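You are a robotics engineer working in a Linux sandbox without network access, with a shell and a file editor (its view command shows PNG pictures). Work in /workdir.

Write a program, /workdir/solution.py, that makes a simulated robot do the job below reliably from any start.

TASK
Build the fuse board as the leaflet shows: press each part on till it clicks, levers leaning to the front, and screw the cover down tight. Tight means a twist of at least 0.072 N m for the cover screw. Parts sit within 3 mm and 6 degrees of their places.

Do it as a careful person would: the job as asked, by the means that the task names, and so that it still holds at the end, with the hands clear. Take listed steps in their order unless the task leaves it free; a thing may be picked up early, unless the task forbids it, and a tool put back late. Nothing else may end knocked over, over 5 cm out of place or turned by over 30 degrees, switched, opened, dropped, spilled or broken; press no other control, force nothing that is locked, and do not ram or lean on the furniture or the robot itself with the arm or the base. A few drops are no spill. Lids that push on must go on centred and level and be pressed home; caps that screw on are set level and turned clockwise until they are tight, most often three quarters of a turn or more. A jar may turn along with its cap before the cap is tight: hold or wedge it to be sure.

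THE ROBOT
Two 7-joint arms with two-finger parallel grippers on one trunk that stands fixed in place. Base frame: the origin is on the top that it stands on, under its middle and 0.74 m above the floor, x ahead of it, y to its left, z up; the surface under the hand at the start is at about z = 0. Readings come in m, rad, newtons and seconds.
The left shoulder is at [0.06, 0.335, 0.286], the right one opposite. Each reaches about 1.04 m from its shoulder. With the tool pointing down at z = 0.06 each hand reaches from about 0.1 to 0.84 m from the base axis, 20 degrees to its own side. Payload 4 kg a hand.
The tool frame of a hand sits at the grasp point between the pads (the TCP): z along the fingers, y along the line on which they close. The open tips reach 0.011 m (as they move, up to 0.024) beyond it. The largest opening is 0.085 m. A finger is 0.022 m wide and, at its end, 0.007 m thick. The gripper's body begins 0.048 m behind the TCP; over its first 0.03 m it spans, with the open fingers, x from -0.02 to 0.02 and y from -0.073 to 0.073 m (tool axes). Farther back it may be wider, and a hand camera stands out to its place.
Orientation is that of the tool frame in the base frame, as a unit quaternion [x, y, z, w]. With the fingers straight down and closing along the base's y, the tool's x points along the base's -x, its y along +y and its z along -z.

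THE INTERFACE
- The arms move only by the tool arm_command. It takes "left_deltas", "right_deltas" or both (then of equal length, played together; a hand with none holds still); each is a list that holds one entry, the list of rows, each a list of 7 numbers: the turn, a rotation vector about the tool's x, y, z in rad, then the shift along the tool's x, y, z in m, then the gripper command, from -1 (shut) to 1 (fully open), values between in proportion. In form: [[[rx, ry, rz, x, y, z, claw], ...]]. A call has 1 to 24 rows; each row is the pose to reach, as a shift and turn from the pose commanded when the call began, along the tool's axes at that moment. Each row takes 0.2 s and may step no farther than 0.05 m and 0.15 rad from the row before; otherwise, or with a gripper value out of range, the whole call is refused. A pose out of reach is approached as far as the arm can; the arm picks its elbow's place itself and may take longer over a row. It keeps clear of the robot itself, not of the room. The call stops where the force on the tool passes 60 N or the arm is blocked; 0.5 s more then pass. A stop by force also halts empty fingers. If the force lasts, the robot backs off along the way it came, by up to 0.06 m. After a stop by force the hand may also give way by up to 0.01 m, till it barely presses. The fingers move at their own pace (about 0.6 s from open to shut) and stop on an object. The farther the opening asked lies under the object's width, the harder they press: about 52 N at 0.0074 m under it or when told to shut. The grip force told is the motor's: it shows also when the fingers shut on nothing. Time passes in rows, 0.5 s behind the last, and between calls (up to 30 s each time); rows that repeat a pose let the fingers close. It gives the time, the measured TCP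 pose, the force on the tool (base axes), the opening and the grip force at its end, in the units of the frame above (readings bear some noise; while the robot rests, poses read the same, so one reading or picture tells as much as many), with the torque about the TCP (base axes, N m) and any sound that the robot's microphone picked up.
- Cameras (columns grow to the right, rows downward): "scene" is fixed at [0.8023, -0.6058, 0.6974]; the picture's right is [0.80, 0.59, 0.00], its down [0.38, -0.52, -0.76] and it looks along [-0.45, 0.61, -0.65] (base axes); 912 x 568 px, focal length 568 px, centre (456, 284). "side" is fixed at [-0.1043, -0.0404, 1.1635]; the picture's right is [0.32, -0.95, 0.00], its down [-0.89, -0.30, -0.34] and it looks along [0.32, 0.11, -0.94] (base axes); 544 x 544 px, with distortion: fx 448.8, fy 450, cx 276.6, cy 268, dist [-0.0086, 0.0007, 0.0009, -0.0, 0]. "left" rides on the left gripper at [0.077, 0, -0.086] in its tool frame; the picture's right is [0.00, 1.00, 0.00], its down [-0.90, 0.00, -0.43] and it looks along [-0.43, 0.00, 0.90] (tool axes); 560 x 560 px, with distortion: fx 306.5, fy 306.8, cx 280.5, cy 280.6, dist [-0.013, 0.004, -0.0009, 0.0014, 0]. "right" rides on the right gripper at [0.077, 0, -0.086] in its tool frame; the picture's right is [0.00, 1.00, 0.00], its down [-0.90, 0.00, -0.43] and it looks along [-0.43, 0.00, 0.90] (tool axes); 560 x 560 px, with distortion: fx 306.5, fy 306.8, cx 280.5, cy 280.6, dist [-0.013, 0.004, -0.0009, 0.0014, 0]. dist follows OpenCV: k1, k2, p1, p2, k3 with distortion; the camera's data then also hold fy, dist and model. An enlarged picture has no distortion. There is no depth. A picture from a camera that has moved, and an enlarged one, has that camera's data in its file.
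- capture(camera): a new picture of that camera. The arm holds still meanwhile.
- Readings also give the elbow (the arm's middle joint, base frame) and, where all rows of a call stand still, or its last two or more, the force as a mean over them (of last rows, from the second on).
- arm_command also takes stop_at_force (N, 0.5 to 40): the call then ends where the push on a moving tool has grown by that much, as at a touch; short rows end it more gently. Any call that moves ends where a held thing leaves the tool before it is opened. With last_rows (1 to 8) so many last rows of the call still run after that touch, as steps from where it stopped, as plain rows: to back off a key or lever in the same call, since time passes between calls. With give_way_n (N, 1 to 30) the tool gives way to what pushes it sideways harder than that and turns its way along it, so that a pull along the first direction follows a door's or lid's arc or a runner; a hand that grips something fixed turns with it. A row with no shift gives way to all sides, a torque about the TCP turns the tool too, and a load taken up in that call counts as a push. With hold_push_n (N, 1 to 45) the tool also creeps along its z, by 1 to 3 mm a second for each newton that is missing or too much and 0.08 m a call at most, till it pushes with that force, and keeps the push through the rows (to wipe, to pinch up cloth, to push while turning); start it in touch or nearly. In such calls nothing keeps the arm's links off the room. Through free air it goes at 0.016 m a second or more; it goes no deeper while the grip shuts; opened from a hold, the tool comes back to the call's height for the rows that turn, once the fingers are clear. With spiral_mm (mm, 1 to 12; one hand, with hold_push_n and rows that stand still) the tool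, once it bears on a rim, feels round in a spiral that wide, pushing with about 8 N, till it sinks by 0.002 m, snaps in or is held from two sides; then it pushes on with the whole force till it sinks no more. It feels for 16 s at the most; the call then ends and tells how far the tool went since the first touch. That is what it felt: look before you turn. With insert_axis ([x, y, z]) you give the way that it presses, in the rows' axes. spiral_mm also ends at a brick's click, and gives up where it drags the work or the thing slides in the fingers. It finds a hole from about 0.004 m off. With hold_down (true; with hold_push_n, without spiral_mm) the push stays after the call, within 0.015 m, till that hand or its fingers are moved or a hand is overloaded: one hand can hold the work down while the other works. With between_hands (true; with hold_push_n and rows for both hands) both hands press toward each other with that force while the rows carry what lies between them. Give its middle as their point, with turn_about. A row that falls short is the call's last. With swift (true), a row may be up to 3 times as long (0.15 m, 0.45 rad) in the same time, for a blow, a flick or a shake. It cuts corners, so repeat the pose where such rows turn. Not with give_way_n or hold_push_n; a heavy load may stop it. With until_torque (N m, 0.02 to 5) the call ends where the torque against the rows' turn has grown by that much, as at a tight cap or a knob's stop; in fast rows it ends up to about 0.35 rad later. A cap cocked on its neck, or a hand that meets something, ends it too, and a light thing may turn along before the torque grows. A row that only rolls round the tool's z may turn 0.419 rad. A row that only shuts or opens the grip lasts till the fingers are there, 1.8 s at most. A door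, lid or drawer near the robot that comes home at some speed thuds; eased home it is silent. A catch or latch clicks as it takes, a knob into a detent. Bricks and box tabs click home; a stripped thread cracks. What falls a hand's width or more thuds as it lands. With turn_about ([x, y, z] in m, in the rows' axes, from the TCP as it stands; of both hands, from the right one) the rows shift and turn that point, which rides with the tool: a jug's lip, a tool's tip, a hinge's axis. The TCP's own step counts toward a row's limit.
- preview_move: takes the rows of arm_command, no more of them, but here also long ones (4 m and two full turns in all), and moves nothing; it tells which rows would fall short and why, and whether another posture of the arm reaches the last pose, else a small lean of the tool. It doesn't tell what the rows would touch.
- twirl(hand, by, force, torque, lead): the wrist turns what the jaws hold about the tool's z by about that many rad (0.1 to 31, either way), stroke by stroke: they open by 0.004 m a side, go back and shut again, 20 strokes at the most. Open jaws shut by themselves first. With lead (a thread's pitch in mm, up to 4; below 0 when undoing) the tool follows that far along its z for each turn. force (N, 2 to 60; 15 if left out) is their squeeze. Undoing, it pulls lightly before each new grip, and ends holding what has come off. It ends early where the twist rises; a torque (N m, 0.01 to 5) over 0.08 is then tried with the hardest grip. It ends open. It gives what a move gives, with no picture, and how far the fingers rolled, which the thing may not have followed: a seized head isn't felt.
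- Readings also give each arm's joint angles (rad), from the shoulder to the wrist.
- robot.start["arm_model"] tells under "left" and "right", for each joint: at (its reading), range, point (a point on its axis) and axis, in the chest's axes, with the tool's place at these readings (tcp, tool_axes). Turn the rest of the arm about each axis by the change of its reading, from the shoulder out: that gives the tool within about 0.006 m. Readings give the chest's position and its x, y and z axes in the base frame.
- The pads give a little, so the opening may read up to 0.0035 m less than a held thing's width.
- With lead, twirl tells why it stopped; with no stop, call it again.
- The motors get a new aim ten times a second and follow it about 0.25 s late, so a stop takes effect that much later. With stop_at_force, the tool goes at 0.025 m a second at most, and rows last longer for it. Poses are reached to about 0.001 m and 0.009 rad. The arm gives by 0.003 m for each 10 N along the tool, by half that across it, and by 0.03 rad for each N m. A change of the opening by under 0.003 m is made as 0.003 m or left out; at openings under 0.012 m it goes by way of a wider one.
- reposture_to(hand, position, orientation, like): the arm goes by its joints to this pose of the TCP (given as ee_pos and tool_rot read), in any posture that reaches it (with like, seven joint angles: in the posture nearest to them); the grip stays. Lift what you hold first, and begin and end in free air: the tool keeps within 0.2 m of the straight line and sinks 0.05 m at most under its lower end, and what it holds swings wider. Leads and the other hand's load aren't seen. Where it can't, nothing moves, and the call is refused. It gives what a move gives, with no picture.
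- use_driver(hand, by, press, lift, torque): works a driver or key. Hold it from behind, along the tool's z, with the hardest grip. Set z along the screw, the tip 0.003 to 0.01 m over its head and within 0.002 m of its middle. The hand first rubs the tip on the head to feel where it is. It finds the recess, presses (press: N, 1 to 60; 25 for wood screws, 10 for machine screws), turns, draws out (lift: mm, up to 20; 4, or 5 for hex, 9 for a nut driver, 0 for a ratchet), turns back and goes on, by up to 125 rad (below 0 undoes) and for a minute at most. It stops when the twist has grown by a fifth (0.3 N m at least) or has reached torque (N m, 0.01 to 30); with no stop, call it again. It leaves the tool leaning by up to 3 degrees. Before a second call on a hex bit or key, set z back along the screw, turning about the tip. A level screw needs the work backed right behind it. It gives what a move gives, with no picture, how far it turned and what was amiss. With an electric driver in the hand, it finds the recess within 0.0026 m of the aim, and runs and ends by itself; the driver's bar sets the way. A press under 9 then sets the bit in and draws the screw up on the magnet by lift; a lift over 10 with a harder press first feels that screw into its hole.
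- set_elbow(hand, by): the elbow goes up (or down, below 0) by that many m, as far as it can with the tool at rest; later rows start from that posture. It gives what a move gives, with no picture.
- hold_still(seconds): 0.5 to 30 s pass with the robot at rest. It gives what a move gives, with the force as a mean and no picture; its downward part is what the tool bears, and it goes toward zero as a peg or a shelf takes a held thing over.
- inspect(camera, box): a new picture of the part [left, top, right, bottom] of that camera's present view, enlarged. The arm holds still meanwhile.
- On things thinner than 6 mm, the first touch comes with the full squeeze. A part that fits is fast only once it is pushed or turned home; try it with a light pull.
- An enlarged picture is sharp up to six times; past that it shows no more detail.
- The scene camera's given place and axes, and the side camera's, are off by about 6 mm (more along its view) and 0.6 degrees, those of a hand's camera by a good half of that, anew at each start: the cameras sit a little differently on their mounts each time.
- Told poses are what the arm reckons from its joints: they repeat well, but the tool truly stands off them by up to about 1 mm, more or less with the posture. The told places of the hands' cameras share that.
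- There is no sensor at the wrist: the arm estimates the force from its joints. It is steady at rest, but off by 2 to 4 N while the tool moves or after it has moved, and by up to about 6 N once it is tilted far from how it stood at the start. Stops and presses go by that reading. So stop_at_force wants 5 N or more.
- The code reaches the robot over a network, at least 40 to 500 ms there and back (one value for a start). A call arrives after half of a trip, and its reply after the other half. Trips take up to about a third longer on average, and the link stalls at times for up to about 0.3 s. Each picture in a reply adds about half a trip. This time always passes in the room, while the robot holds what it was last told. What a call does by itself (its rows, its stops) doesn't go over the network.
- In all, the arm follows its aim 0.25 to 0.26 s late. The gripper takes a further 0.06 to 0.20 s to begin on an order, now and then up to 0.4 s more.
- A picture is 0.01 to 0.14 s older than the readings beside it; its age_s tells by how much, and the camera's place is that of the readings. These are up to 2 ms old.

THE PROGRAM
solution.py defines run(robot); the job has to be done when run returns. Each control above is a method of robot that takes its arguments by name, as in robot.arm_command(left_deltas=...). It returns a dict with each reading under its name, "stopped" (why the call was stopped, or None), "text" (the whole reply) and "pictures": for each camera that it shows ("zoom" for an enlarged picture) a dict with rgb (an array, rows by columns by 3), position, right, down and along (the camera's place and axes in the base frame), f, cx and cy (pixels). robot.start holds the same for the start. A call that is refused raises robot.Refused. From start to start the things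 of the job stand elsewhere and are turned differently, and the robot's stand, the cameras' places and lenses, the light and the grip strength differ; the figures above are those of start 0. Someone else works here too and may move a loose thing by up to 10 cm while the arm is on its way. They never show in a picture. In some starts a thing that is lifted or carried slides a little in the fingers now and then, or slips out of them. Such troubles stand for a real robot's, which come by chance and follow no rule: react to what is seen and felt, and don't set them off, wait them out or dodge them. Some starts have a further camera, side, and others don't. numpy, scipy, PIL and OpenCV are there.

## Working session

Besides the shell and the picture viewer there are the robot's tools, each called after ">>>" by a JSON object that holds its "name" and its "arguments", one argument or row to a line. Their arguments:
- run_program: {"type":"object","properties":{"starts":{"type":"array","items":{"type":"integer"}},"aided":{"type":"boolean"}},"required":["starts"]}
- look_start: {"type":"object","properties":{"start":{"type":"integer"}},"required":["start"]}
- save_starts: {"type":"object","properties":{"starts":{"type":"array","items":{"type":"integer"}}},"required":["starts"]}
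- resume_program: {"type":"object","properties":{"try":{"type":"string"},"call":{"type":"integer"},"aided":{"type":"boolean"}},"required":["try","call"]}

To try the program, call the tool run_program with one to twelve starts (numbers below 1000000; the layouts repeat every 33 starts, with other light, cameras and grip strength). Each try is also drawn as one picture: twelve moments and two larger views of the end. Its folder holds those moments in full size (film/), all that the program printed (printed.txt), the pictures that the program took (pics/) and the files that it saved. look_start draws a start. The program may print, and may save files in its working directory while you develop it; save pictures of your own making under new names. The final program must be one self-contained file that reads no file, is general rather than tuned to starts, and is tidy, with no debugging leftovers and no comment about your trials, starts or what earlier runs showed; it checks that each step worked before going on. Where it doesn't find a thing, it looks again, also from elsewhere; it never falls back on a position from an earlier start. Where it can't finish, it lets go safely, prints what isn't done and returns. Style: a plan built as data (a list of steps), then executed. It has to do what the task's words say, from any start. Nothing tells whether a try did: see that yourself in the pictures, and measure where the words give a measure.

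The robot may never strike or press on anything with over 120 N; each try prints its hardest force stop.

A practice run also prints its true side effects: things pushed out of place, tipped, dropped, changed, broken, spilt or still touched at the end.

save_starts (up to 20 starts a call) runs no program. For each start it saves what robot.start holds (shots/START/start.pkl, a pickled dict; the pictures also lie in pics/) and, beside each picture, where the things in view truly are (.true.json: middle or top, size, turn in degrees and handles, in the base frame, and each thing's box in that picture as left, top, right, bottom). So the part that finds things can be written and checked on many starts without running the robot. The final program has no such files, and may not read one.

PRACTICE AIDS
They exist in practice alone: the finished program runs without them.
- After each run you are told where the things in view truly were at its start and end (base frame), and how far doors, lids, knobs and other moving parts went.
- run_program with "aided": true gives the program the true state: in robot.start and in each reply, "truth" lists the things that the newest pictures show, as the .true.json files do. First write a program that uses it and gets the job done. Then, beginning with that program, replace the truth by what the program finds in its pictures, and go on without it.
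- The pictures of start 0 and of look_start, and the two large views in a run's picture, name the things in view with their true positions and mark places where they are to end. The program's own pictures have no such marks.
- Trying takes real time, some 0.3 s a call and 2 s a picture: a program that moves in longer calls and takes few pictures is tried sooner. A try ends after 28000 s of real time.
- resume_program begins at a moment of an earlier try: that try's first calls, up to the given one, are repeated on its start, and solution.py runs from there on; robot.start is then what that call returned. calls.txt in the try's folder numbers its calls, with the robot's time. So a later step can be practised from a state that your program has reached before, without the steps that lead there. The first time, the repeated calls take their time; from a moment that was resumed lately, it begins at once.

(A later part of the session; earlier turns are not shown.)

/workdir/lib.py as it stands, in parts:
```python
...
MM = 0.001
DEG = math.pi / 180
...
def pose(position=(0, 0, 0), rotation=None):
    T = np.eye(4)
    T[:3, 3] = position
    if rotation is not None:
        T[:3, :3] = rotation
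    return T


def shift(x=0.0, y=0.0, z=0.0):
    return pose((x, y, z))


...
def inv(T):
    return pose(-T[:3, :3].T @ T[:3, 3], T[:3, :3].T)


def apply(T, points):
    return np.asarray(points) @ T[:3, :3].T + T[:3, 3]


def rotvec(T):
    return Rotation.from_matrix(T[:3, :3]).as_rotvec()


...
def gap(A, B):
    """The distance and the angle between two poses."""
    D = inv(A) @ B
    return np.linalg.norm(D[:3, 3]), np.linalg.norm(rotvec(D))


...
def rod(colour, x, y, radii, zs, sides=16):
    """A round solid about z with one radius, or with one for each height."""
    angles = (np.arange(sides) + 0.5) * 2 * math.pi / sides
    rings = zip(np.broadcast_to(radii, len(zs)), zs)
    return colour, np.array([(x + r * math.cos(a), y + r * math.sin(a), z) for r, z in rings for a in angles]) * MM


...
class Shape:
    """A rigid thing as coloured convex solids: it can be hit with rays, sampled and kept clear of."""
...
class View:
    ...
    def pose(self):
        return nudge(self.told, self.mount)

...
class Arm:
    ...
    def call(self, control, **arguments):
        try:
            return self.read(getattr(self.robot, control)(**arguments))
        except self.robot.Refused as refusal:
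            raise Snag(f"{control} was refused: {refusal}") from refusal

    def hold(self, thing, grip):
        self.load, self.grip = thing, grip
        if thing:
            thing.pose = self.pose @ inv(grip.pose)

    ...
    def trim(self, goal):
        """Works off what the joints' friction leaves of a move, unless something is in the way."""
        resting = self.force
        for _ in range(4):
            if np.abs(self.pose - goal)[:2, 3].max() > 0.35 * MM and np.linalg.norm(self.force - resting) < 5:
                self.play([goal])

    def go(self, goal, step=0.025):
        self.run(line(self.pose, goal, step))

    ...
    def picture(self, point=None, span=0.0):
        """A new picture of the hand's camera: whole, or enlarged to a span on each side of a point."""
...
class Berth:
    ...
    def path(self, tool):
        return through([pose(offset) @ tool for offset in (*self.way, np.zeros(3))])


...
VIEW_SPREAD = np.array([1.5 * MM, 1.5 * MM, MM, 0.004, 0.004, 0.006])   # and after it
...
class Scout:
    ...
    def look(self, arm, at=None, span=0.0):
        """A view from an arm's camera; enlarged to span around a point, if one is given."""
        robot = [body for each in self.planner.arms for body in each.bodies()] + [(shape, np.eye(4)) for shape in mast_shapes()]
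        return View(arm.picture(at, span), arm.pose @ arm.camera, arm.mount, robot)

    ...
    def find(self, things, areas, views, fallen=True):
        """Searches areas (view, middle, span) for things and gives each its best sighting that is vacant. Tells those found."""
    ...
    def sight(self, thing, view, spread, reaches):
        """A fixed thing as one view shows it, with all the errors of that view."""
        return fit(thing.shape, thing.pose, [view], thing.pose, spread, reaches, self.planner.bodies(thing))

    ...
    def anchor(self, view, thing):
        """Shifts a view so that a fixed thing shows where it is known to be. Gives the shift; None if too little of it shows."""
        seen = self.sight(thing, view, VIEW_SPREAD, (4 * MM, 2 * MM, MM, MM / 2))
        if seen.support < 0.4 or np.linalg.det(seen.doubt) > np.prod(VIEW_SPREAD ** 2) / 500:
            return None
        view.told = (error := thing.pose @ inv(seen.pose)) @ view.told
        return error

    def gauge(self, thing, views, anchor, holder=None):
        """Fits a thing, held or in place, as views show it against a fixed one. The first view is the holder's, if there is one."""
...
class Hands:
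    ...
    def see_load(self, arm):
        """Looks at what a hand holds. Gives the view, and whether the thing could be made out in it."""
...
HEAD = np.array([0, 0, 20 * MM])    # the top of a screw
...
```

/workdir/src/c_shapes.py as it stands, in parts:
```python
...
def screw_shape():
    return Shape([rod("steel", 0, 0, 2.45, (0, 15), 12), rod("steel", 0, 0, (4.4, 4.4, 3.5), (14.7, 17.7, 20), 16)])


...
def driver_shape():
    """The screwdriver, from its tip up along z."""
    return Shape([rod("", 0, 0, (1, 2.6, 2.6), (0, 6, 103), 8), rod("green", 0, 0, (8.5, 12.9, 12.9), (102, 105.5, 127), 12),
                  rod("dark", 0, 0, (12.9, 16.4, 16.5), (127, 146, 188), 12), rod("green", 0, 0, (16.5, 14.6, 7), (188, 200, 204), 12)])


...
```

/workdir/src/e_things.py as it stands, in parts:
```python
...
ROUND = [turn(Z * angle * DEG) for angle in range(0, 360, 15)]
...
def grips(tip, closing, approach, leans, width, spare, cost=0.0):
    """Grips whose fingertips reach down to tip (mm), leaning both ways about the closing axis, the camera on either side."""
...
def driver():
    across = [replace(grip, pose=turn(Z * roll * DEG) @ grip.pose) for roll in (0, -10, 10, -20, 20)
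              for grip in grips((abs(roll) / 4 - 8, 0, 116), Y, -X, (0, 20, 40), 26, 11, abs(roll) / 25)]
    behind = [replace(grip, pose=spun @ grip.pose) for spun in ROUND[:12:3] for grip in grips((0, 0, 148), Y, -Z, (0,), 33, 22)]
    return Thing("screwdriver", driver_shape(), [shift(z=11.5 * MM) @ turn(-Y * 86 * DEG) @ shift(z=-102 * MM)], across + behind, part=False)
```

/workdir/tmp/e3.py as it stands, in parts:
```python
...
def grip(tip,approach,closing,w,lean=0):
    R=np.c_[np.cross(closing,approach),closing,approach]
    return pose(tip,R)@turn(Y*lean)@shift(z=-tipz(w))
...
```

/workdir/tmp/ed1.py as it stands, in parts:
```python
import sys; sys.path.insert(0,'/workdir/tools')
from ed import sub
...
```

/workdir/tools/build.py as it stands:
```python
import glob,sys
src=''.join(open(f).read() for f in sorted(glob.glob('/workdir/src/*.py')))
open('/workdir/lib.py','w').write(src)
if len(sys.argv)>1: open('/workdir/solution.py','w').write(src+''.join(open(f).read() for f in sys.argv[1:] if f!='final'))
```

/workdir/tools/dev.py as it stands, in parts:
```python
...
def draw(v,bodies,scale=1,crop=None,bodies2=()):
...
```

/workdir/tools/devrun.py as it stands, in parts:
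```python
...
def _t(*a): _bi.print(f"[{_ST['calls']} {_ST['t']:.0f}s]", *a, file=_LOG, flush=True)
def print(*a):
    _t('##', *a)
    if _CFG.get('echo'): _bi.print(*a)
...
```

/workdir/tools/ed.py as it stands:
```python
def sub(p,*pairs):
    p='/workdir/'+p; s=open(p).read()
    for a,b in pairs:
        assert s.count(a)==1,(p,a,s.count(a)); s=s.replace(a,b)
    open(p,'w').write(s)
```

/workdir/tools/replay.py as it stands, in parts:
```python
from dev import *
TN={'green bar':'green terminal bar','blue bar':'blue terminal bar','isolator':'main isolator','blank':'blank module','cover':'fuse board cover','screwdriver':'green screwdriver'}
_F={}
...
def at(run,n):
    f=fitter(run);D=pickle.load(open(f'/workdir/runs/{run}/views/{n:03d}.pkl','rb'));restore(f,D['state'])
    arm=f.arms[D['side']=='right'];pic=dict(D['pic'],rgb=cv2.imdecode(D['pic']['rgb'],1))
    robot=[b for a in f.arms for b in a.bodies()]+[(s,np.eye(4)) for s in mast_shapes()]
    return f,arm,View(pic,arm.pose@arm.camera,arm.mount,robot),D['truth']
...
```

View /workdir/tmp/o.png

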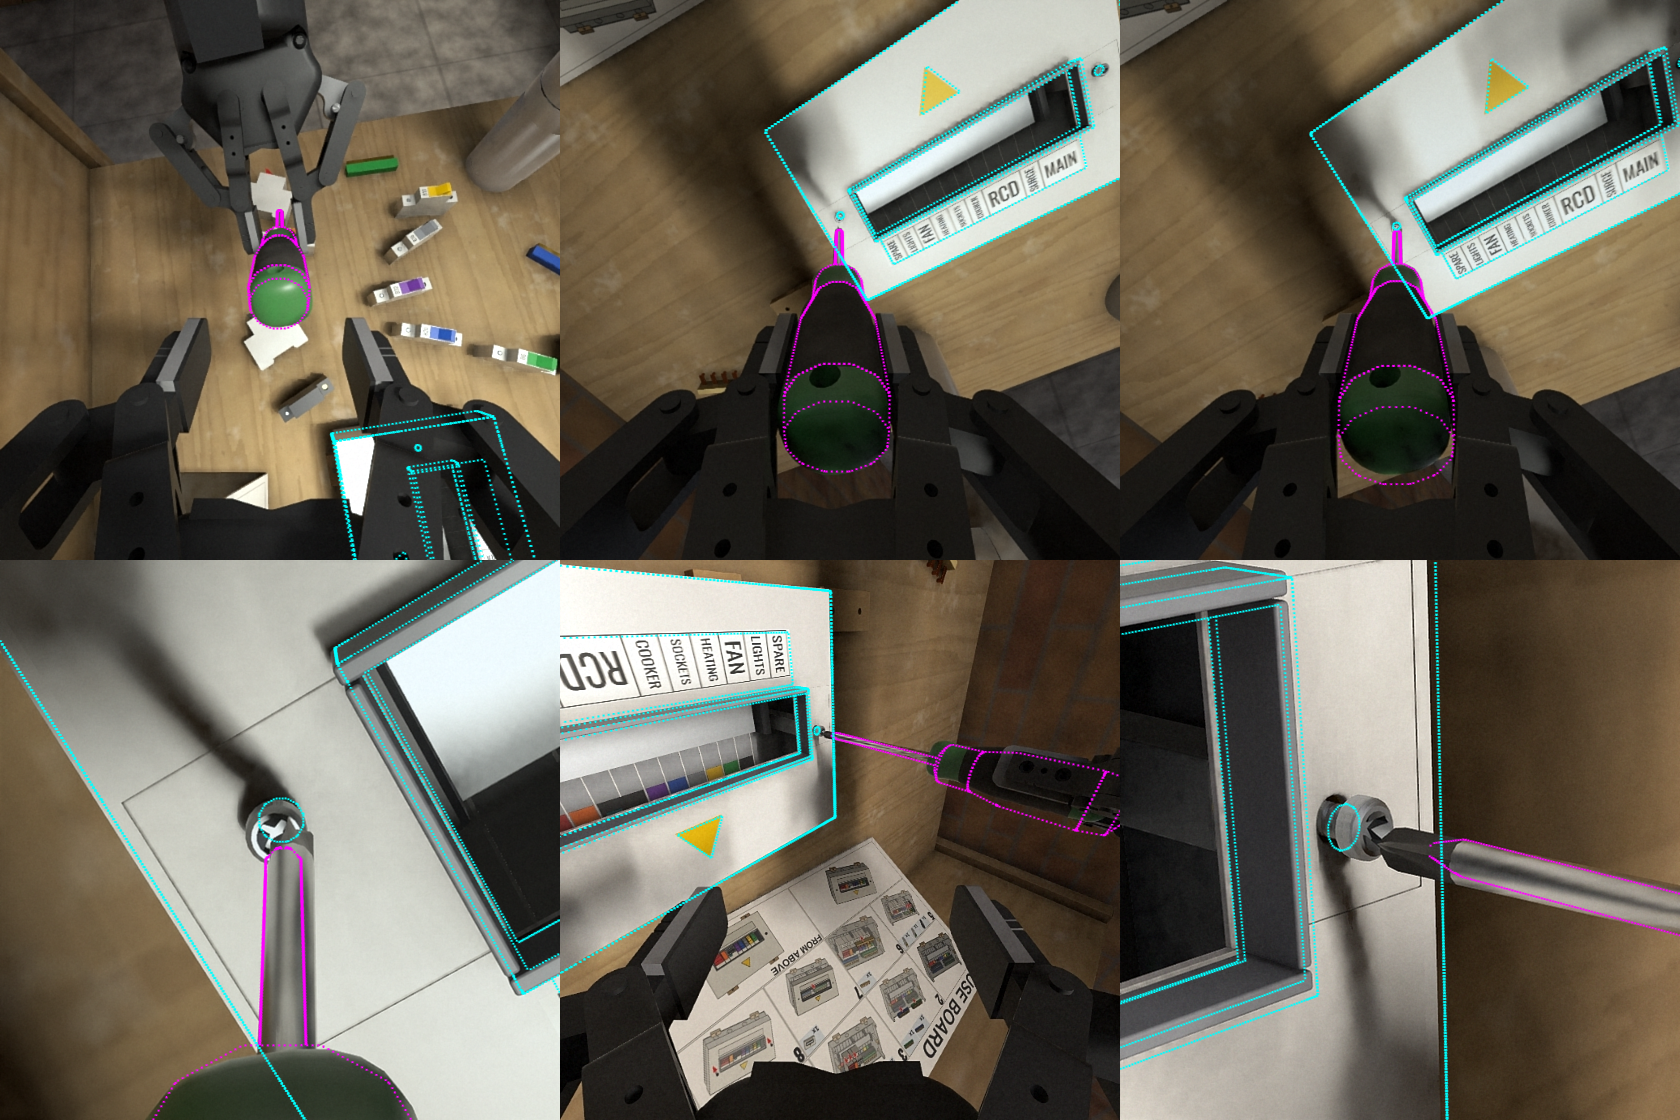

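```bash
cd /workdir; sed -n 60,206p src/a_geometry.py
```

```text
    return np.linalg.norm(D[:3, 3]), np.linalg.norm(rotvec(D))


def between(A, B, share):
    return pose(A[:3, 3] + share * (B[:3, 3] - A[:3, 3]), (A @ turn(share * rotvec(inv(A) @ B)))[:3, :3])


def line(A, B, step, twist=0.1):
    """Evenly spaced poses from A to B, without A."""
    count = max(1, math.ceil(max(np.divide(gap(A, B), (step, twist))) - 1e-6))
    return np.array([between(A, B, (i + 1) / count) for i in range(count)])


def raised(T, height):
    return shift(z=height) @ T


def yaw_of(T):
    return math.atan2(T[1, 0], T[0, 0])


def grid(*axes):
    return np.stack(np.meshgrid(*axes, indexing="ij"), -1).reshape(-1, len(axes))


# ---------------------------------------------------------------- shapes made of convex solids

def block(colour, xs, ys, zs):
    return colour, grid(xs, ys, zs) * MM


def hull(colour, *solids):
    return colour, np.vstack([points for _, points in solids])


def prism(colour, xs, profile):
    return colour, np.array([(x, y, z) for x in xs for y, z in profile]) * MM


def rod(colour, x, y, radii, zs, sides=16):
    """A round solid about z with one radius, or with one for each height."""
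    angles = (np.arange(sides) + 0.5) * 2 * math.pi / sides
    rings = zip(np.broadcast_to(radii, len(zs)), zs)
    return colour, np.array([(x + r * math.cos(a), y + r * math.sin(a), z) for r, z in rings for a in angles]) * MM


def both(half, middle=0.0):
    return middle - half, middle + half


class Shape:
    """A rigid thing as coloured convex solids: it can be hit with rays, sampled and kept clear of."""

    def __init__(self, solids):
        self.vertices = np.vstack([points for _, points in solids])
        planes, owners, edges, base = [], [], [], 0
        for index, (_, points) in enumerate(solids):
            shell = ConvexHull(points)
            _, first, face = np.unique(np.round(shell.equations, 5) + 0.0, axis=0, return_index=True, return_inverse=True)
            planes.append(shell.equations[first])
            owners += [index] * len(first)
            for a, (corners, neighbours) in enumerate(zip(shell.simplices, shell.neighbors)):
                edges += [np.delete(corners, k) + base for k, b in enumerate(neighbours) if face[a] < face[b]]
            base += len(points)
        self.planes, self.edges = np.vstack(planes), np.array(edges)
        self.owner = np.array(owners)
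        self.starts = np.searchsorted(self.owner, np.arange(len(solids)))
        self.colours = np.array([solids[i][0] for i in owners] + ["none"])
        self.low, self.high = self.vertices.min(0), self.vertices.max(0)
        self.middle = (self.low + self.high) / 2
        self.radius = np.linalg.norm(self.vertices - self.middle, axis=1).max()

    def distance(self, points):
        """A lower bound for how far each point is from the shape; below zero inside it."""
        heights = points.astype(np.float32) @ self.planes[:, :3].T.astype(np.float32) + self.planes[:, 3].astype(np.float32)
        return np.maximum.reduceat(heights, self.starts, axis=1).min(1)

    def beyond(self, points):
        """How far each point lies outside the shape's bounding box."""
        return (np.abs(points - self.middle) - (self.high - self.low) / 2).max(-1)

    @cached_property
    def envelope(self):
        """The shape with its hollows filled."""
        return Shape([("", self.vertices[ConvexHull(self.vertices).vertices])])

    @cached_property
    def skin(self):
        """The corners, and points along the edges."""
        a, b = self.vertices[self.edges].transpose(1, 0, 2)
        counts = np.sqrt(np.linalg.norm(b - a, axis=1) / MM).astype(int)
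        inner = [np.linspace(p, q, count + 1)[1:-1] for p, q, count in zip(a, b, counts) if count > 1]
        return np.vstack([self.vertices, *inner])

    def clearance(self, poses, bodies, limit):
        """For each of the shape's poses, how far it is from the nearest of the bodies; limit where that is farther."""
        gaps = np.full(len(poses), limit)
        for other, T in bodies:
            local = np.linalg.inv(T) @ poses
            near = np.flatnonzero(other.beyond(local[:, :3, :3] @ self.middle + local[:, :3, 3]) < self.radius + limit)
            if len(near):
                R, p = local[near, :3, :3], local[near, None, :3, 3]
                for shape, points in ((other, self.skin @ R.transpose(0, 2, 1) + p), (self, (other.vertices - p) @ R)):
                    if (close := shape.beyond(points) < limit).any():
                        np.minimum.at(gaps, near[close.nonzero()[0]], shape.distance(points[close]))
        return gaps

    def lowest(self, poses):
        """The height of the shape's lowest point at each of the poses."""
        return (poses[..., 2, :3] @ self.vertices.T).min(-1) + poses[..., 2, 3]

    def cast(self, eye, targets):
        """First hits of the rays from eye through targets: depth (1 at the target) and face (-1 for a miss)."""
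        depths, faces = np.full(len(targets), np.inf), np.full(len(targets), -1)
        near = np.linalg.norm(np.cross(unit(targets - eye), self.middle - eye), axis=1) < self.radius
        if near.any():
            rate = ((targets[near] - eye) @ self.planes[:, :3].T).astype(np.float32)
            rate[np.abs(rate) < 1e-9] = 1e-9
            t = -(self.planes[:, :3] @ eye + self.planes[:, 3]).astype(np.float32) / rate
            entries = np.where(rate < 0, t, -np.inf)
            enter = np.maximum.reduceat(entries, self.starts, axis=1)
            leave = np.minimum.reduceat(np.where(rate > 0, t, np.inf), self.starts, axis=1)
            enter[(enter > leave) | (enter < 0)] = np.inf
            depths[near] = enter.min(1)
            faces[near] = np.where(self.owner == enter.argmin(1)[:, None], entries, -np.inf).argmax(1)
        return depths, np.where(np.isfinite(depths), faces, -1)

    def edge_points(self, spacing):
        """Points along all edges, and the direction of the edge at each."""
        a, b = self.vertices[self.edges].transpose(1, 0, 2)
        length = np.linalg.norm(b - a, axis=1)
        count = np.where(length < 0.8 * MM, 0, np.ceil(length / spacing)).astype(int)
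        edge = np.repeat(np.arange(len(count)), count)
        share = (np.arange(len(edge)) - np.repeat(np.cumsum(count) - count, count) + 0.5) / count[edge]
        return a[edge] + share[:, None] * (b - a)[edge], unit(b - a)[edge], (length / np.maximum(count, 1))[edge] / spacing

    def outline(self, eye, spacing):
        """The edge points that show from eye, their directions, and how much of an edge each one stands for."""
        points, along, weight = self.edge_points(spacing)
        reach = np.linalg.norm(points - eye, axis=1)
        aside = unit(np.cross(points - eye, along)) * 0.1 * MM
        (near, one), (far, two) = self.cast(eye, points + aside), self.cast(eye, points - aside)
        seen = ((1 - np.maximum(near, far)) * reach < 0.5 * MM) & ((np.minimum(near, far) - 1) * reach < 3 * MM)
        bend = np.einsum("ij,ij->i", self.planes[one, :3], self.planes[two, :3])
        step = np.abs(np.minimum(near, 9) - np.minimum(far, 9)) * reach > 3 * MM
        seen &= step | (bend < 0.7) | (self.colours[one] != self.colours[two])
        return points[seen], along[seen], weight[seen]
```

```bash
cd /workdir; cat > tmp/d1.py <<'E'
import sys; sys.path.insert(0,'/workdir/tools')
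from replay import *
ims=[]
for n,sc in ((0,3),(1,2),(3,4),(11,2.5)):
    f,arm,v,T=at('036_start0',n); t=f.things['screwdriver']
    P=t.pose
    if n==0:
        f.scout.find([t],[(v,t.middle,0.12)],[v]); P=t.pose
    if n==11: P=P@shift(z=-.0065)
    v.picture['rgb']=(255*(v.picture['rgb']/255.)**0.6).astype(np.uint8)
    ims.append(draw(v,[(t.shape,P)],sc,(apply(P,(0,0,.13)),400)))
cv2.imwrite('tmp/o.png',np.vstack([np.hstack(ims[:2]),np.hstack(ims[2:])]))
E
python tmp/d1.py && echo ok
```

```text
ok
```

View /workdir/tmp/o.png

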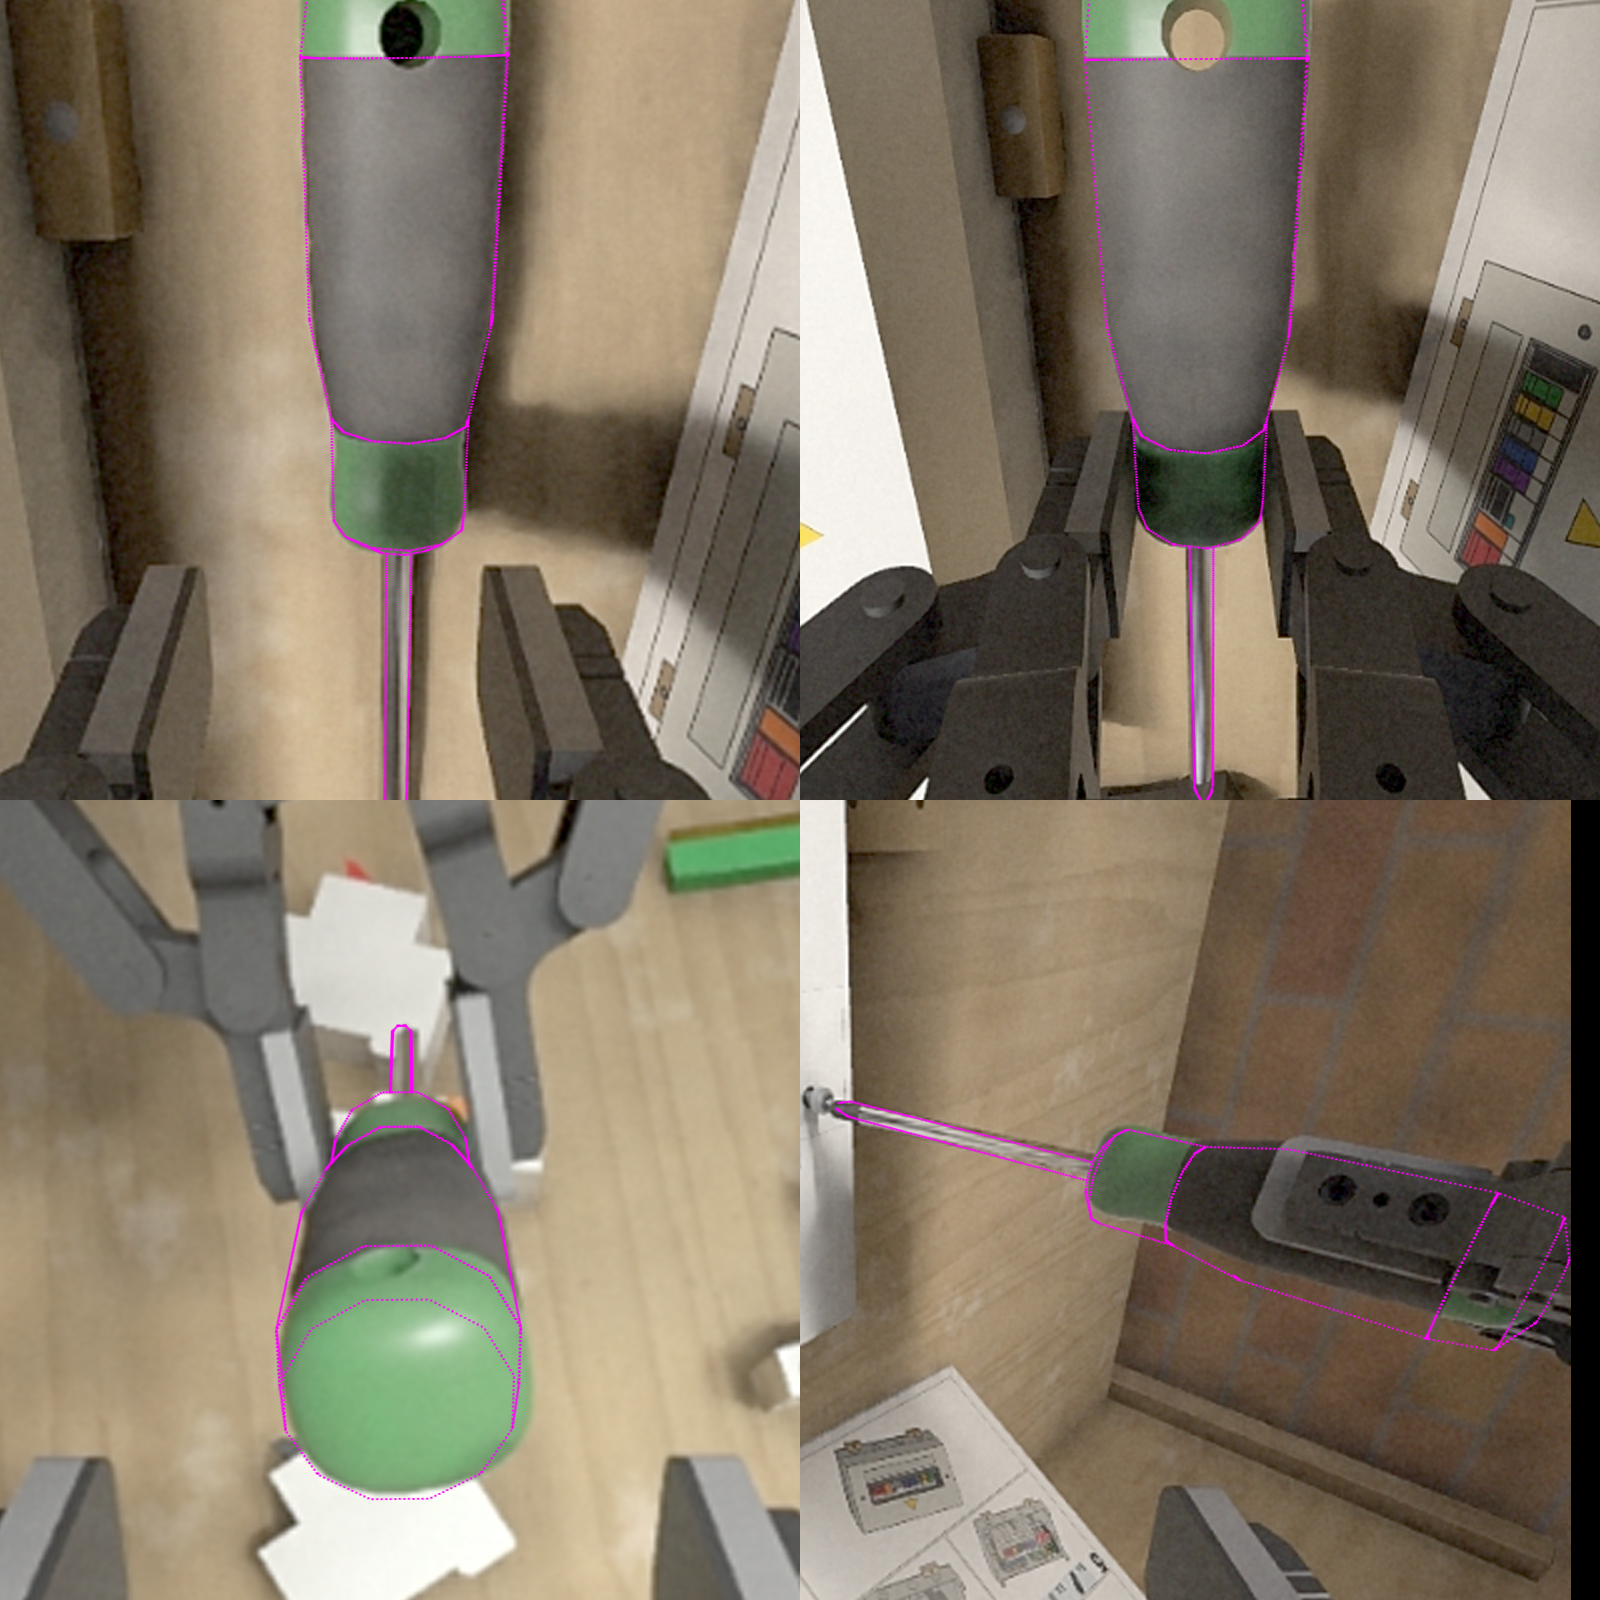

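```bash
cd /workdir; cat > tmp/d2.py <<'E'
import sys; sys.path.insert(0,'/workdir/tools')
from replay import *
import lib
def oval(solid,k): return solid[0],solid[1]*(k,1,1)
def shp():
    return Shape([rod("dark", 0, 0, (0.5, 2.7, 2.7), (0, 4.5, 9), 8), rod("steel", 0, 0, 3, (9, 103), 12), rod("green", 0, 0, (8.5, 12.9, 12.9), (102, 105.5, 127), 12),
                  oval(rod("dark", 0, 0, (12.9, 16.4, 16.9), (127, 146, 188), 12),.9), oval(rod("green", 0, 0, (16.9, 16, 12, 6), (188, 197, 202, 204), 12),.9)])
f,arm,v,T=at('036_start0',11); print(T['green screwdriver'])
f,arm,v,T=at('036_start0',0); print(T['green screwdriver'])
f,arm,v,T=at('036_start0',3); 
S=shp()
V=[at('036_start0',n)[2] for n in (10,12,11,9)]
f,arm,v,T=at('036_start0',9); t=f.things['screwdriver']; t.shape=S
g=min(t.grips, key=lambda g: np.dot(gap(g.pose, arm.grip.pose), (1, .03))); arm.hold(t,g)
sc=f.things['left screw']
for v in V[:2]:
    s=f.scout.sight(sc,v,VIEW_SPREAD,(4*MM,2*MM,MM,MM/2)); print(s.support,(s.pose-sc.pose)[:3,3]*1000, np.linalg.det(s.doubt)/np.prod(VIEW_SPREAD**2))
seen=f.scout.gauge(t,V[:2],sc,arm); D=inv(g.pose)@arm.grip.pose
print(seen.support,(seen.pose[:3,3]-apply(sc.pose,HEAD))*1000,D[:3,3]*1000,rotvec(D)/DEG, np.sqrt(np.diag(seen.doubt))*1000)
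f.scout.anchor(V[2],f.things['cover']);f.scout.anchor(V[3],f.things['cover'])
ims=[]
for v,scl,z in zip(V,(3,3,3,2),(0,0,.14,.17)):
    v.picture['rgb']=(255*(v.picture['rgb']/255.)**0.6).astype(np.uint8)
    ims.append(draw(v,[(t.shape,seen.pose)],scl,(apply(seen.pose,(0,0,z)),350),[(sc.shape,sc.pose)]))
cv2.imwrite('tmp/o.png',np.vstack([np.hstack(ims[:2]),np.hstack(ims[2:])]))
E
python tmp/d2.py && echo ok
```

```text
{'name': 'green screwdriver', 'centre': [0.317, 0.306, 0.191], 'size': [0.204, 0.034, 0.031], 'yaw': -35.0, 'tilt': 85, 'foot_top_z': [0.088, 0.294], 'handles': [[0.313, 0.309, 0.247]]}
{'name': 'green screwdriver', 'centre': [0.478, 0.198, 0.015], 'size': [0.204, 0.034, 0.031], 'yaw': -91.0, 'tilt': 0, 'foot_top_z': [0.0, 0.031], 'handles': [[0.479, 0.254, 0.015]]}
0.8592791920147721 [-0.16  0.99  0.18] 4.646379369410153e-07
0.8055627746004821 [-0.76 -0.29 -0.1 ] 9.338292275992706e-07
0.8366638961813576 [ 0.64 -2.74  6.95] [-0.26  0.45  1.39] [-0.19 -0.62 -0.31] [ 0.18  0.12  0.34  1.14  1.44 13.21]
ok
```

View /workdir/tmp/o.png

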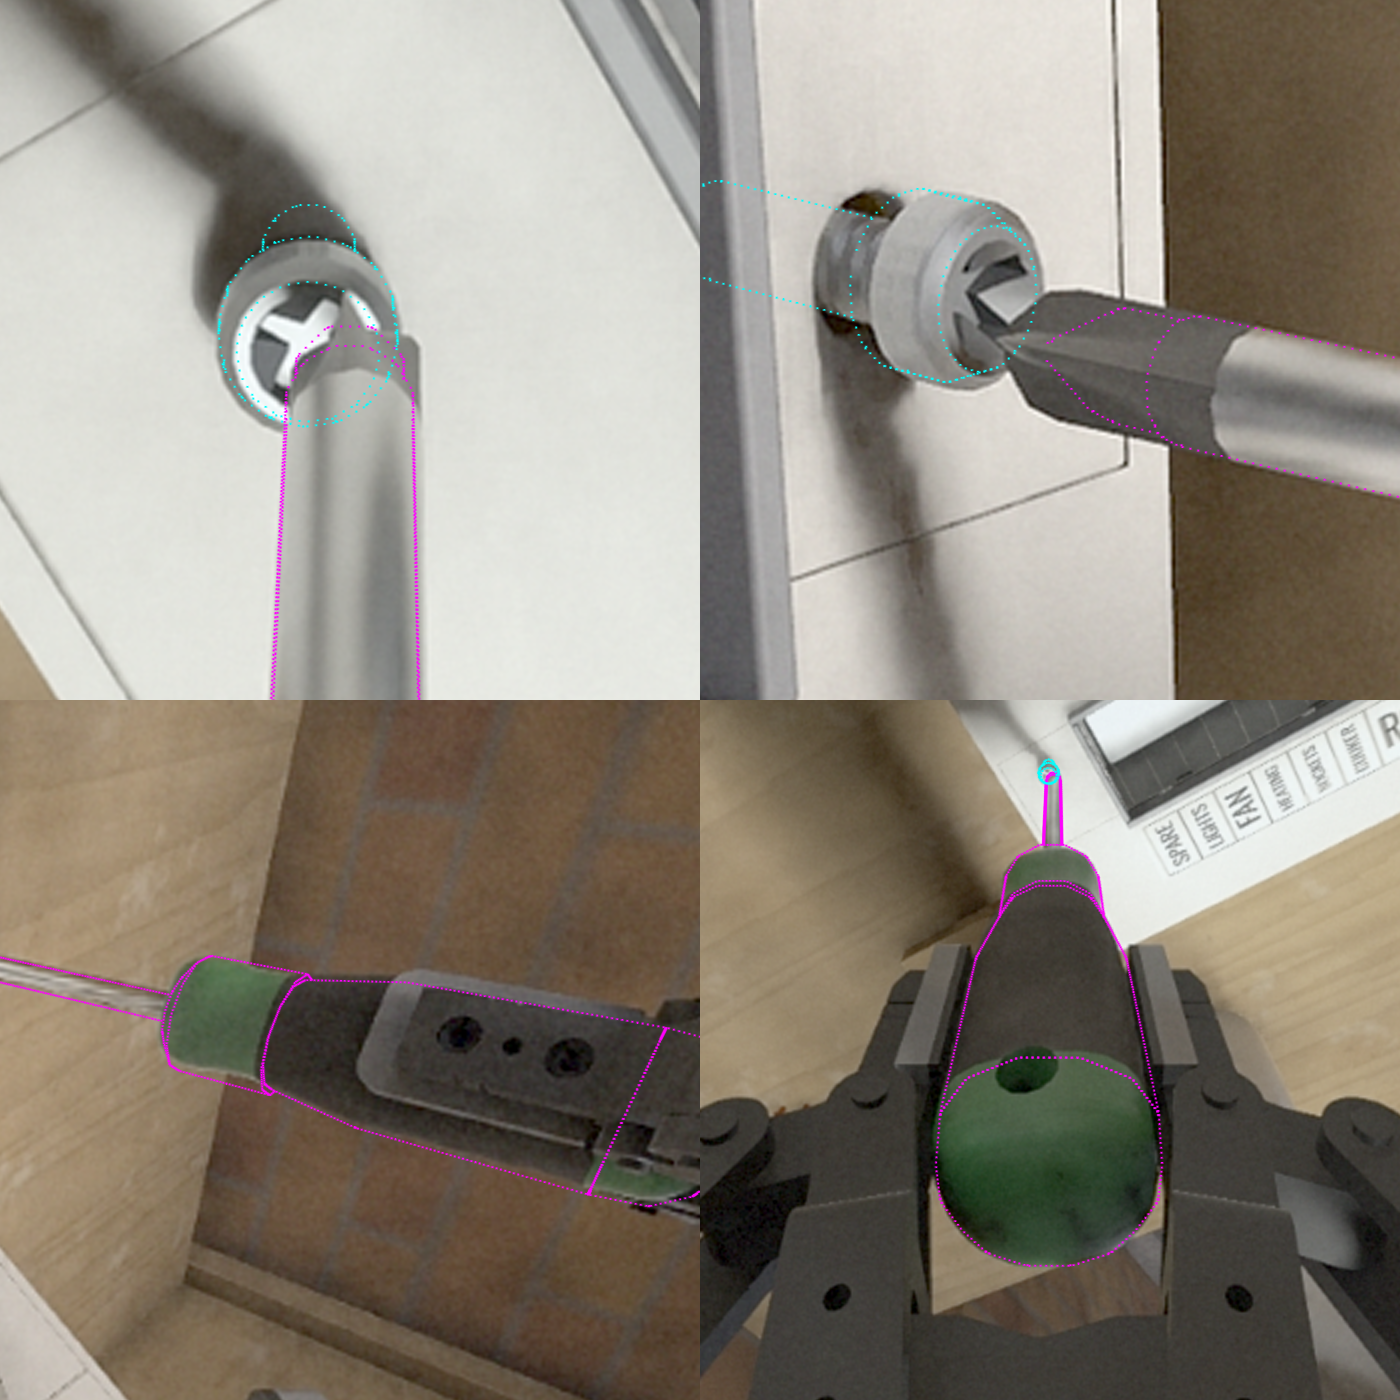

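```bash
cd /workdir; cat > tmp/ed1.py <<'E'
import sys; sys.path.insert(0,'tools')
from ed import sub
sub('src/c_shapes.py',('''    return Shape([rod("", 0, 0, (1, 2.6, 2.6), (0, 6, 103), 8), rod("green", 0, 0, (8.5, 12.9, 12.9), (102, 105.5, 127), 12),
                  rod("dark", 0, 0, (12.9, 16.4, 16.5), (127, 146, 188), 12), rod("green", 0, 0, (16.5, 14.6, 7), (188, 200, 204), 12)])
''','''    handle = [rod("green", 0, 0, (8.5, 12.9, 12.9), (102, 105.5, 127), 12), rod("dark", 0, 0, (12.9, 16.4, 16.9), (127, 146, 188), 12),
              rod("green", 0, 0, (16.9, 16, 12, 6), (188, 197, 202, 204), 12)]
    return Shape([rod("hole", 0, 0, (0.6, 2.9, 2.9), (0, 3, 13.5), 8), rod("steel", 0, 0, 3, (13.5, 103), 12),
                  *((colour, points * (0.91, 1, 1)) for colour, points in handle)])
'''),('''Shape([rod("steel", 0, 0, 2.45, (0, 15), 12), rod("steel", 0, 0, (4.4, 4.4, 3.5), (14.7, 17.7, 20), 16)])''',
'''Shape([rod("steel", 0, 0, 2.45, (0, 16), 12), rod("steel", 0, 0, (4.4, 4.4, 3.5), (15.5, 18.2, 20), 16)])'''))
sub('src/e_things.py',('''    behind = [replace(grip, pose=spun @ grip.pose) for spun in ROUND[:12:3] for grip in grips((0, 0, 148), Y, -Z, (0,), 33, 22)]
''','''    behind = grips((0, 0, 148), Y, -Z, (0,), 33, 22)
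'''))
E
python tmp/ed1.py; sed -n 1,75p src/d_vision_search.py
cat > tmp/x9.py <<'E'

def experiment(f, robot):
    screw, driver = f.things['left screw'], f.things["screwdriver"]
    arm,helper=f.arms
    arm.hold(driver,min(driver.grips, key=lambda g: np.dot(gap(g.pose, arm.grip.pose), (1, .03))))
    f.hands.see_load(arm)
    head=apply(screw.pose,HEAD)
    for h in (0.02,0.006,0.006):
        arm.go(g:=pose(head+h*Z-driver.pose[:3,3])@arm.pose); arm.trim(g)
        seen=f.scout.gauge(driver,[f.scout.look(a,head+h/2*Z,0.04) for a in (arm,helper)],screw,arm)
        _t('## tip',(seen.pose[:3,3]-head)*1000,seen.pose[:3,2]/DEG,_ST['truth']['green screwdriver'])
    def show(o): _t('## truth',[(t['name'],t['centre'],t['yaw']) for t in _ST['truth'].values() if 'screw' in t['name']]); _t('##',o['text'].replace('\n',' | ')[:1500], {k:v for k,v in o.items() if not k.startswith(('left','right','chest','pictures','text','truth'))})
    for tq in (0.16,0.16,0.25):
        o=arm.call('use_driver',hand='left',by=60,press=10,lift=4,torque=tq)
        for a in (arm,helper): f.scout.look(a,head,0.04)
        show(o)
E
echo "dict(exp=1,resume=('036_start0',17))" > tmp/cfg.txt; python tools/build.py tools/devrun.py tmp/x9.py
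```

```text
# ---------------------------------------------------------------- finding things on the bench

WOOD = np.array([0.17, -0.28])
HUES = {"blue": (-0.3, 0.52), "green": (-0.5, -0.46), "purple": (0.33, 0.55), "red": (0.75, -0.02), "orange": (0.56, -0.56),
        "yellow": (0.17, -0.95), "brass": (0.18, -0.7), "copper": (0.42, -0.48)}
SHADES = {"white": (0, 0, 0.2, 2), "paper": (0.03, -0.04, -0.3, 2), "grey": (0, 0, -0.15, 0.4), "steel": (0.03, -0.05, -0.1, 2),
          "dark": (0.02, -0.02, -2, -0.15), "black": (0.02, -0.02, -3, -0.05), "cream": (0.12, -0.28, 0.25, 2), "timber": (0.19, -0.32, 0, 0.5)}
BENCH = np.array([[-0.2, -0.75], [1.2, 0.9]])


def tints(view):
    """For each pixel its hue against a neutral grey, and its brightness against the wood around it."""
    hue, light = view.shade[..., [0, 2]] - view.shade[..., 1:2], view.shade.mean(2)
    wood = np.array([0.2, -0.33])
    for width in (0.09, 0.06, 0.04):
        share = np.exp(-0.5 * ((hue[::4, ::4] - wood) ** 2).sum(2) / width ** 2) * (light[::4, ::4] > 4)
        wood = (np.tensordot(share, hue[::4, ::4], 2) + 50 * wood) / (share.sum() + 50)
    around = [cv2.GaussianBlur(share * weight, (0, 0), 7) + 0.02 * (share * weight).mean() + 1e-6 * guess
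              for weight, guess in ((light[::4, ::4], light.mean()), (1, 1))]
    return np.dstack([hue - wood + WOOD, light - cv2.resize(around[0] / around[1], light.shape[::-1])]).astype(np.float32)


def likeness(tint, colour):
    """How much tints look like a colour, from 0 to 1."""
    if colour in HUES:
        hue = np.float32(HUES[colour])
        strength = np.clip(tint[..., :2] @ (hue / (hue @ hue)), 0.75, 2.5)
        miss = (tint[..., :2] - strength[..., None] * hue) / (0.14 * strength[..., None])
        return np.exp(-0.5 * (miss[..., 0] ** 2 + miss[..., 1] ** 2))
    red, blue, darkest, brightest = SHADES[colour]
    miss = ((tint[..., 0] - red) ** 2 + (tint[..., 1] - blue) ** 2) / 0.11 ** 2
    return np.exp(-0.5 * (miss + ((tint[..., 2] - np.clip(tint[..., 2], darkest, brightest)) / 0.13) ** 2))


class Template:
    """How a shape looks from above in one of its resting poses: spots of colour and bits of edge."""

    def __init__(self, shape, rest):
        self.shape, self.rest = shape, rest
        self.cell = (2.5 if shape.radius < 0.08 else 4 if shape.radius < 0.2 else 8) * MM
        corners = apply(rest, shape.vertices)
        self.reach = np.linalg.norm(corners[:, :2], axis=1).max()
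        ticks = np.arange(-self.reach, self.reach, self.cell / 2)
        eye, targets = apply(inv(rest), Z), apply(inv(rest), grid(ticks, ticks, [0]))
        depth, face = shape.cast(eye, targets)
        self.spots = {}
        for colour in sorted(set(shape.colours[face]) & {*HUES, *SHADES}):
            mask = ((shape.colours[face] == colour) & (shape.planes[face, :3] @ rest[2, :3] > 0.4)).reshape(len(ticks), -1)
            inward = cv2.distanceTransform(mask.astype(np.uint8), cv2.DIST_L2, 3).ravel()
            core = np.flatnonzero(inward >= max(min(2, inward.max()), 0.5))
            if len(core):
                core = np.random.default_rng(0).permutation(core)[:16]
                self.spots[colour] = eye + depth[core, None] * (targets[core] - eye)
        points, along, weight = shape.outline(eye, 2 * self.cell)
        along = along @ rest[:3, :3].T
        weight = np.cumsum(weight * np.linalg.norm(along[:, :2], axis=1))
        picks = np.searchsorted(weight, np.linspace(0, weight[-1], 50)[1:-1])
        self.rim, self.slant = points[picks], np.arctan2(along[picks, 1], along[picks, 0])

    def tone(self, T, view, bodies):
        """For each colour, the likeness of the picture at its spots that show."""
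        found = {}
        for colour, spots in self.spots.items():
            seen = view.shows(spots := apply(T, spots), [(self.shape, T), *bodies])
            if seen.any():
                found[colour] = likeness(view.read(view.tints, view.project(spots[seen])[None])[0], colour)
        return found


class Plan:
    """A view redrawn from straight above, for any height over the bench."""

    def __init__(self, view, cell, middle, span, bodies):
```

>>> {"name": "resume_program", "arguments": {
  "try": "036_start0",
  "call": 152,
  "aided": true
}}

```text
start 0: the program ran to its end; ended at 489 s after 27 calls; force stops 0; side effects: cu driver is still touched; picture: runs/037_start0/film.png
truly, at the start (base frame, m): fuse board cover middle [0.384, 0.505, 0.025], turned 88.0 degrees; blank module middle [0.442, -0.008, 0.036], turned -65.0 degrees; green breaker middle [0.142, -0.018, 0.041], turned -115.0 degrees; yellow breaker middle [0.206, -0.271, 0.041], turned -95.0 degrees; grey breaker middle [0.24, -0.212, 0.041], turned -66.0 degrees; blue breaker middle [0.255, -0.07, 0.041], turned -110.0 degrees; purple breaker middle [0.279, -0.138, 0.041], turned -84.0 degrees; earth leakage trip middle [0.479, -0.109, 0.018], turned -103.0 degrees; surge module middle [0.431, -0.243, 0.037], turned -104.0 degrees; main isolator middle [0.451, -0.336, 0.018], turned -152.0 degrees; busbar middle [0.157, 0.599, 0.01], turned -113.0 degrees; green terminal bar middle [0.267, -0.368, 0.008], turned -2.0 degrees; blue terminal bar middle [0.016, -0.146, 0.008], turned -44.0 degrees; cover screw middle [0.225, 0.442, 0.016], turned -90.0 degrees; cover screw middle [0.225, 0.398, 0.016], turned -90.0 degrees; green screwdriver middle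 [0.478, 0.198, 0.015], turned -91.0 degrees
truly, at the end (base frame, m): fuse board cover middle [0.315, 0.184, 0.065], turned -90.0 degrees; blank module middle [0.442, -0.008, 0.036], turned -65.0 degrees; green breaker middle [0.142, -0.018, 0.041], turned -115.0 degrees; yellow breaker middle [0.206, -0.271, 0.041], turned -95.0 degrees; grey breaker middle [0.24, -0.212, 0.041], turned -66.0 degrees; blue breaker middle [0.255, -0.07, 0.041], turned -110.0 degrees; purple breaker middle [0.279, -0.138, 0.041], turned -84.0 degrees; earth leakage trip middle [0.479, -0.109, 0.018], turned -103.0 degrees; surge module middle [0.431, -0.243, 0.037], turned -104.0 degrees; main isolator middle [0.451, -0.336, 0.018], turned -152.0 degrees; busbar middle [0.157, 0.599, 0.01], turned -113.0 degrees; green terminal bar middle [0.267, -0.368, 0.008], turned -2.0 degrees; blue terminal bar middle [0.016, -0.146, 0.008], turned -44.0 degrees; cover screw middle [0.315, 0.062, 0.074], turned 166.0 degrees; cover screw middle [0.315, 0.308, 0.074], turned -59.0 degrees; green screwdriver middle [0.327, 0.329, 0.176], turned 7.0 degrees
```

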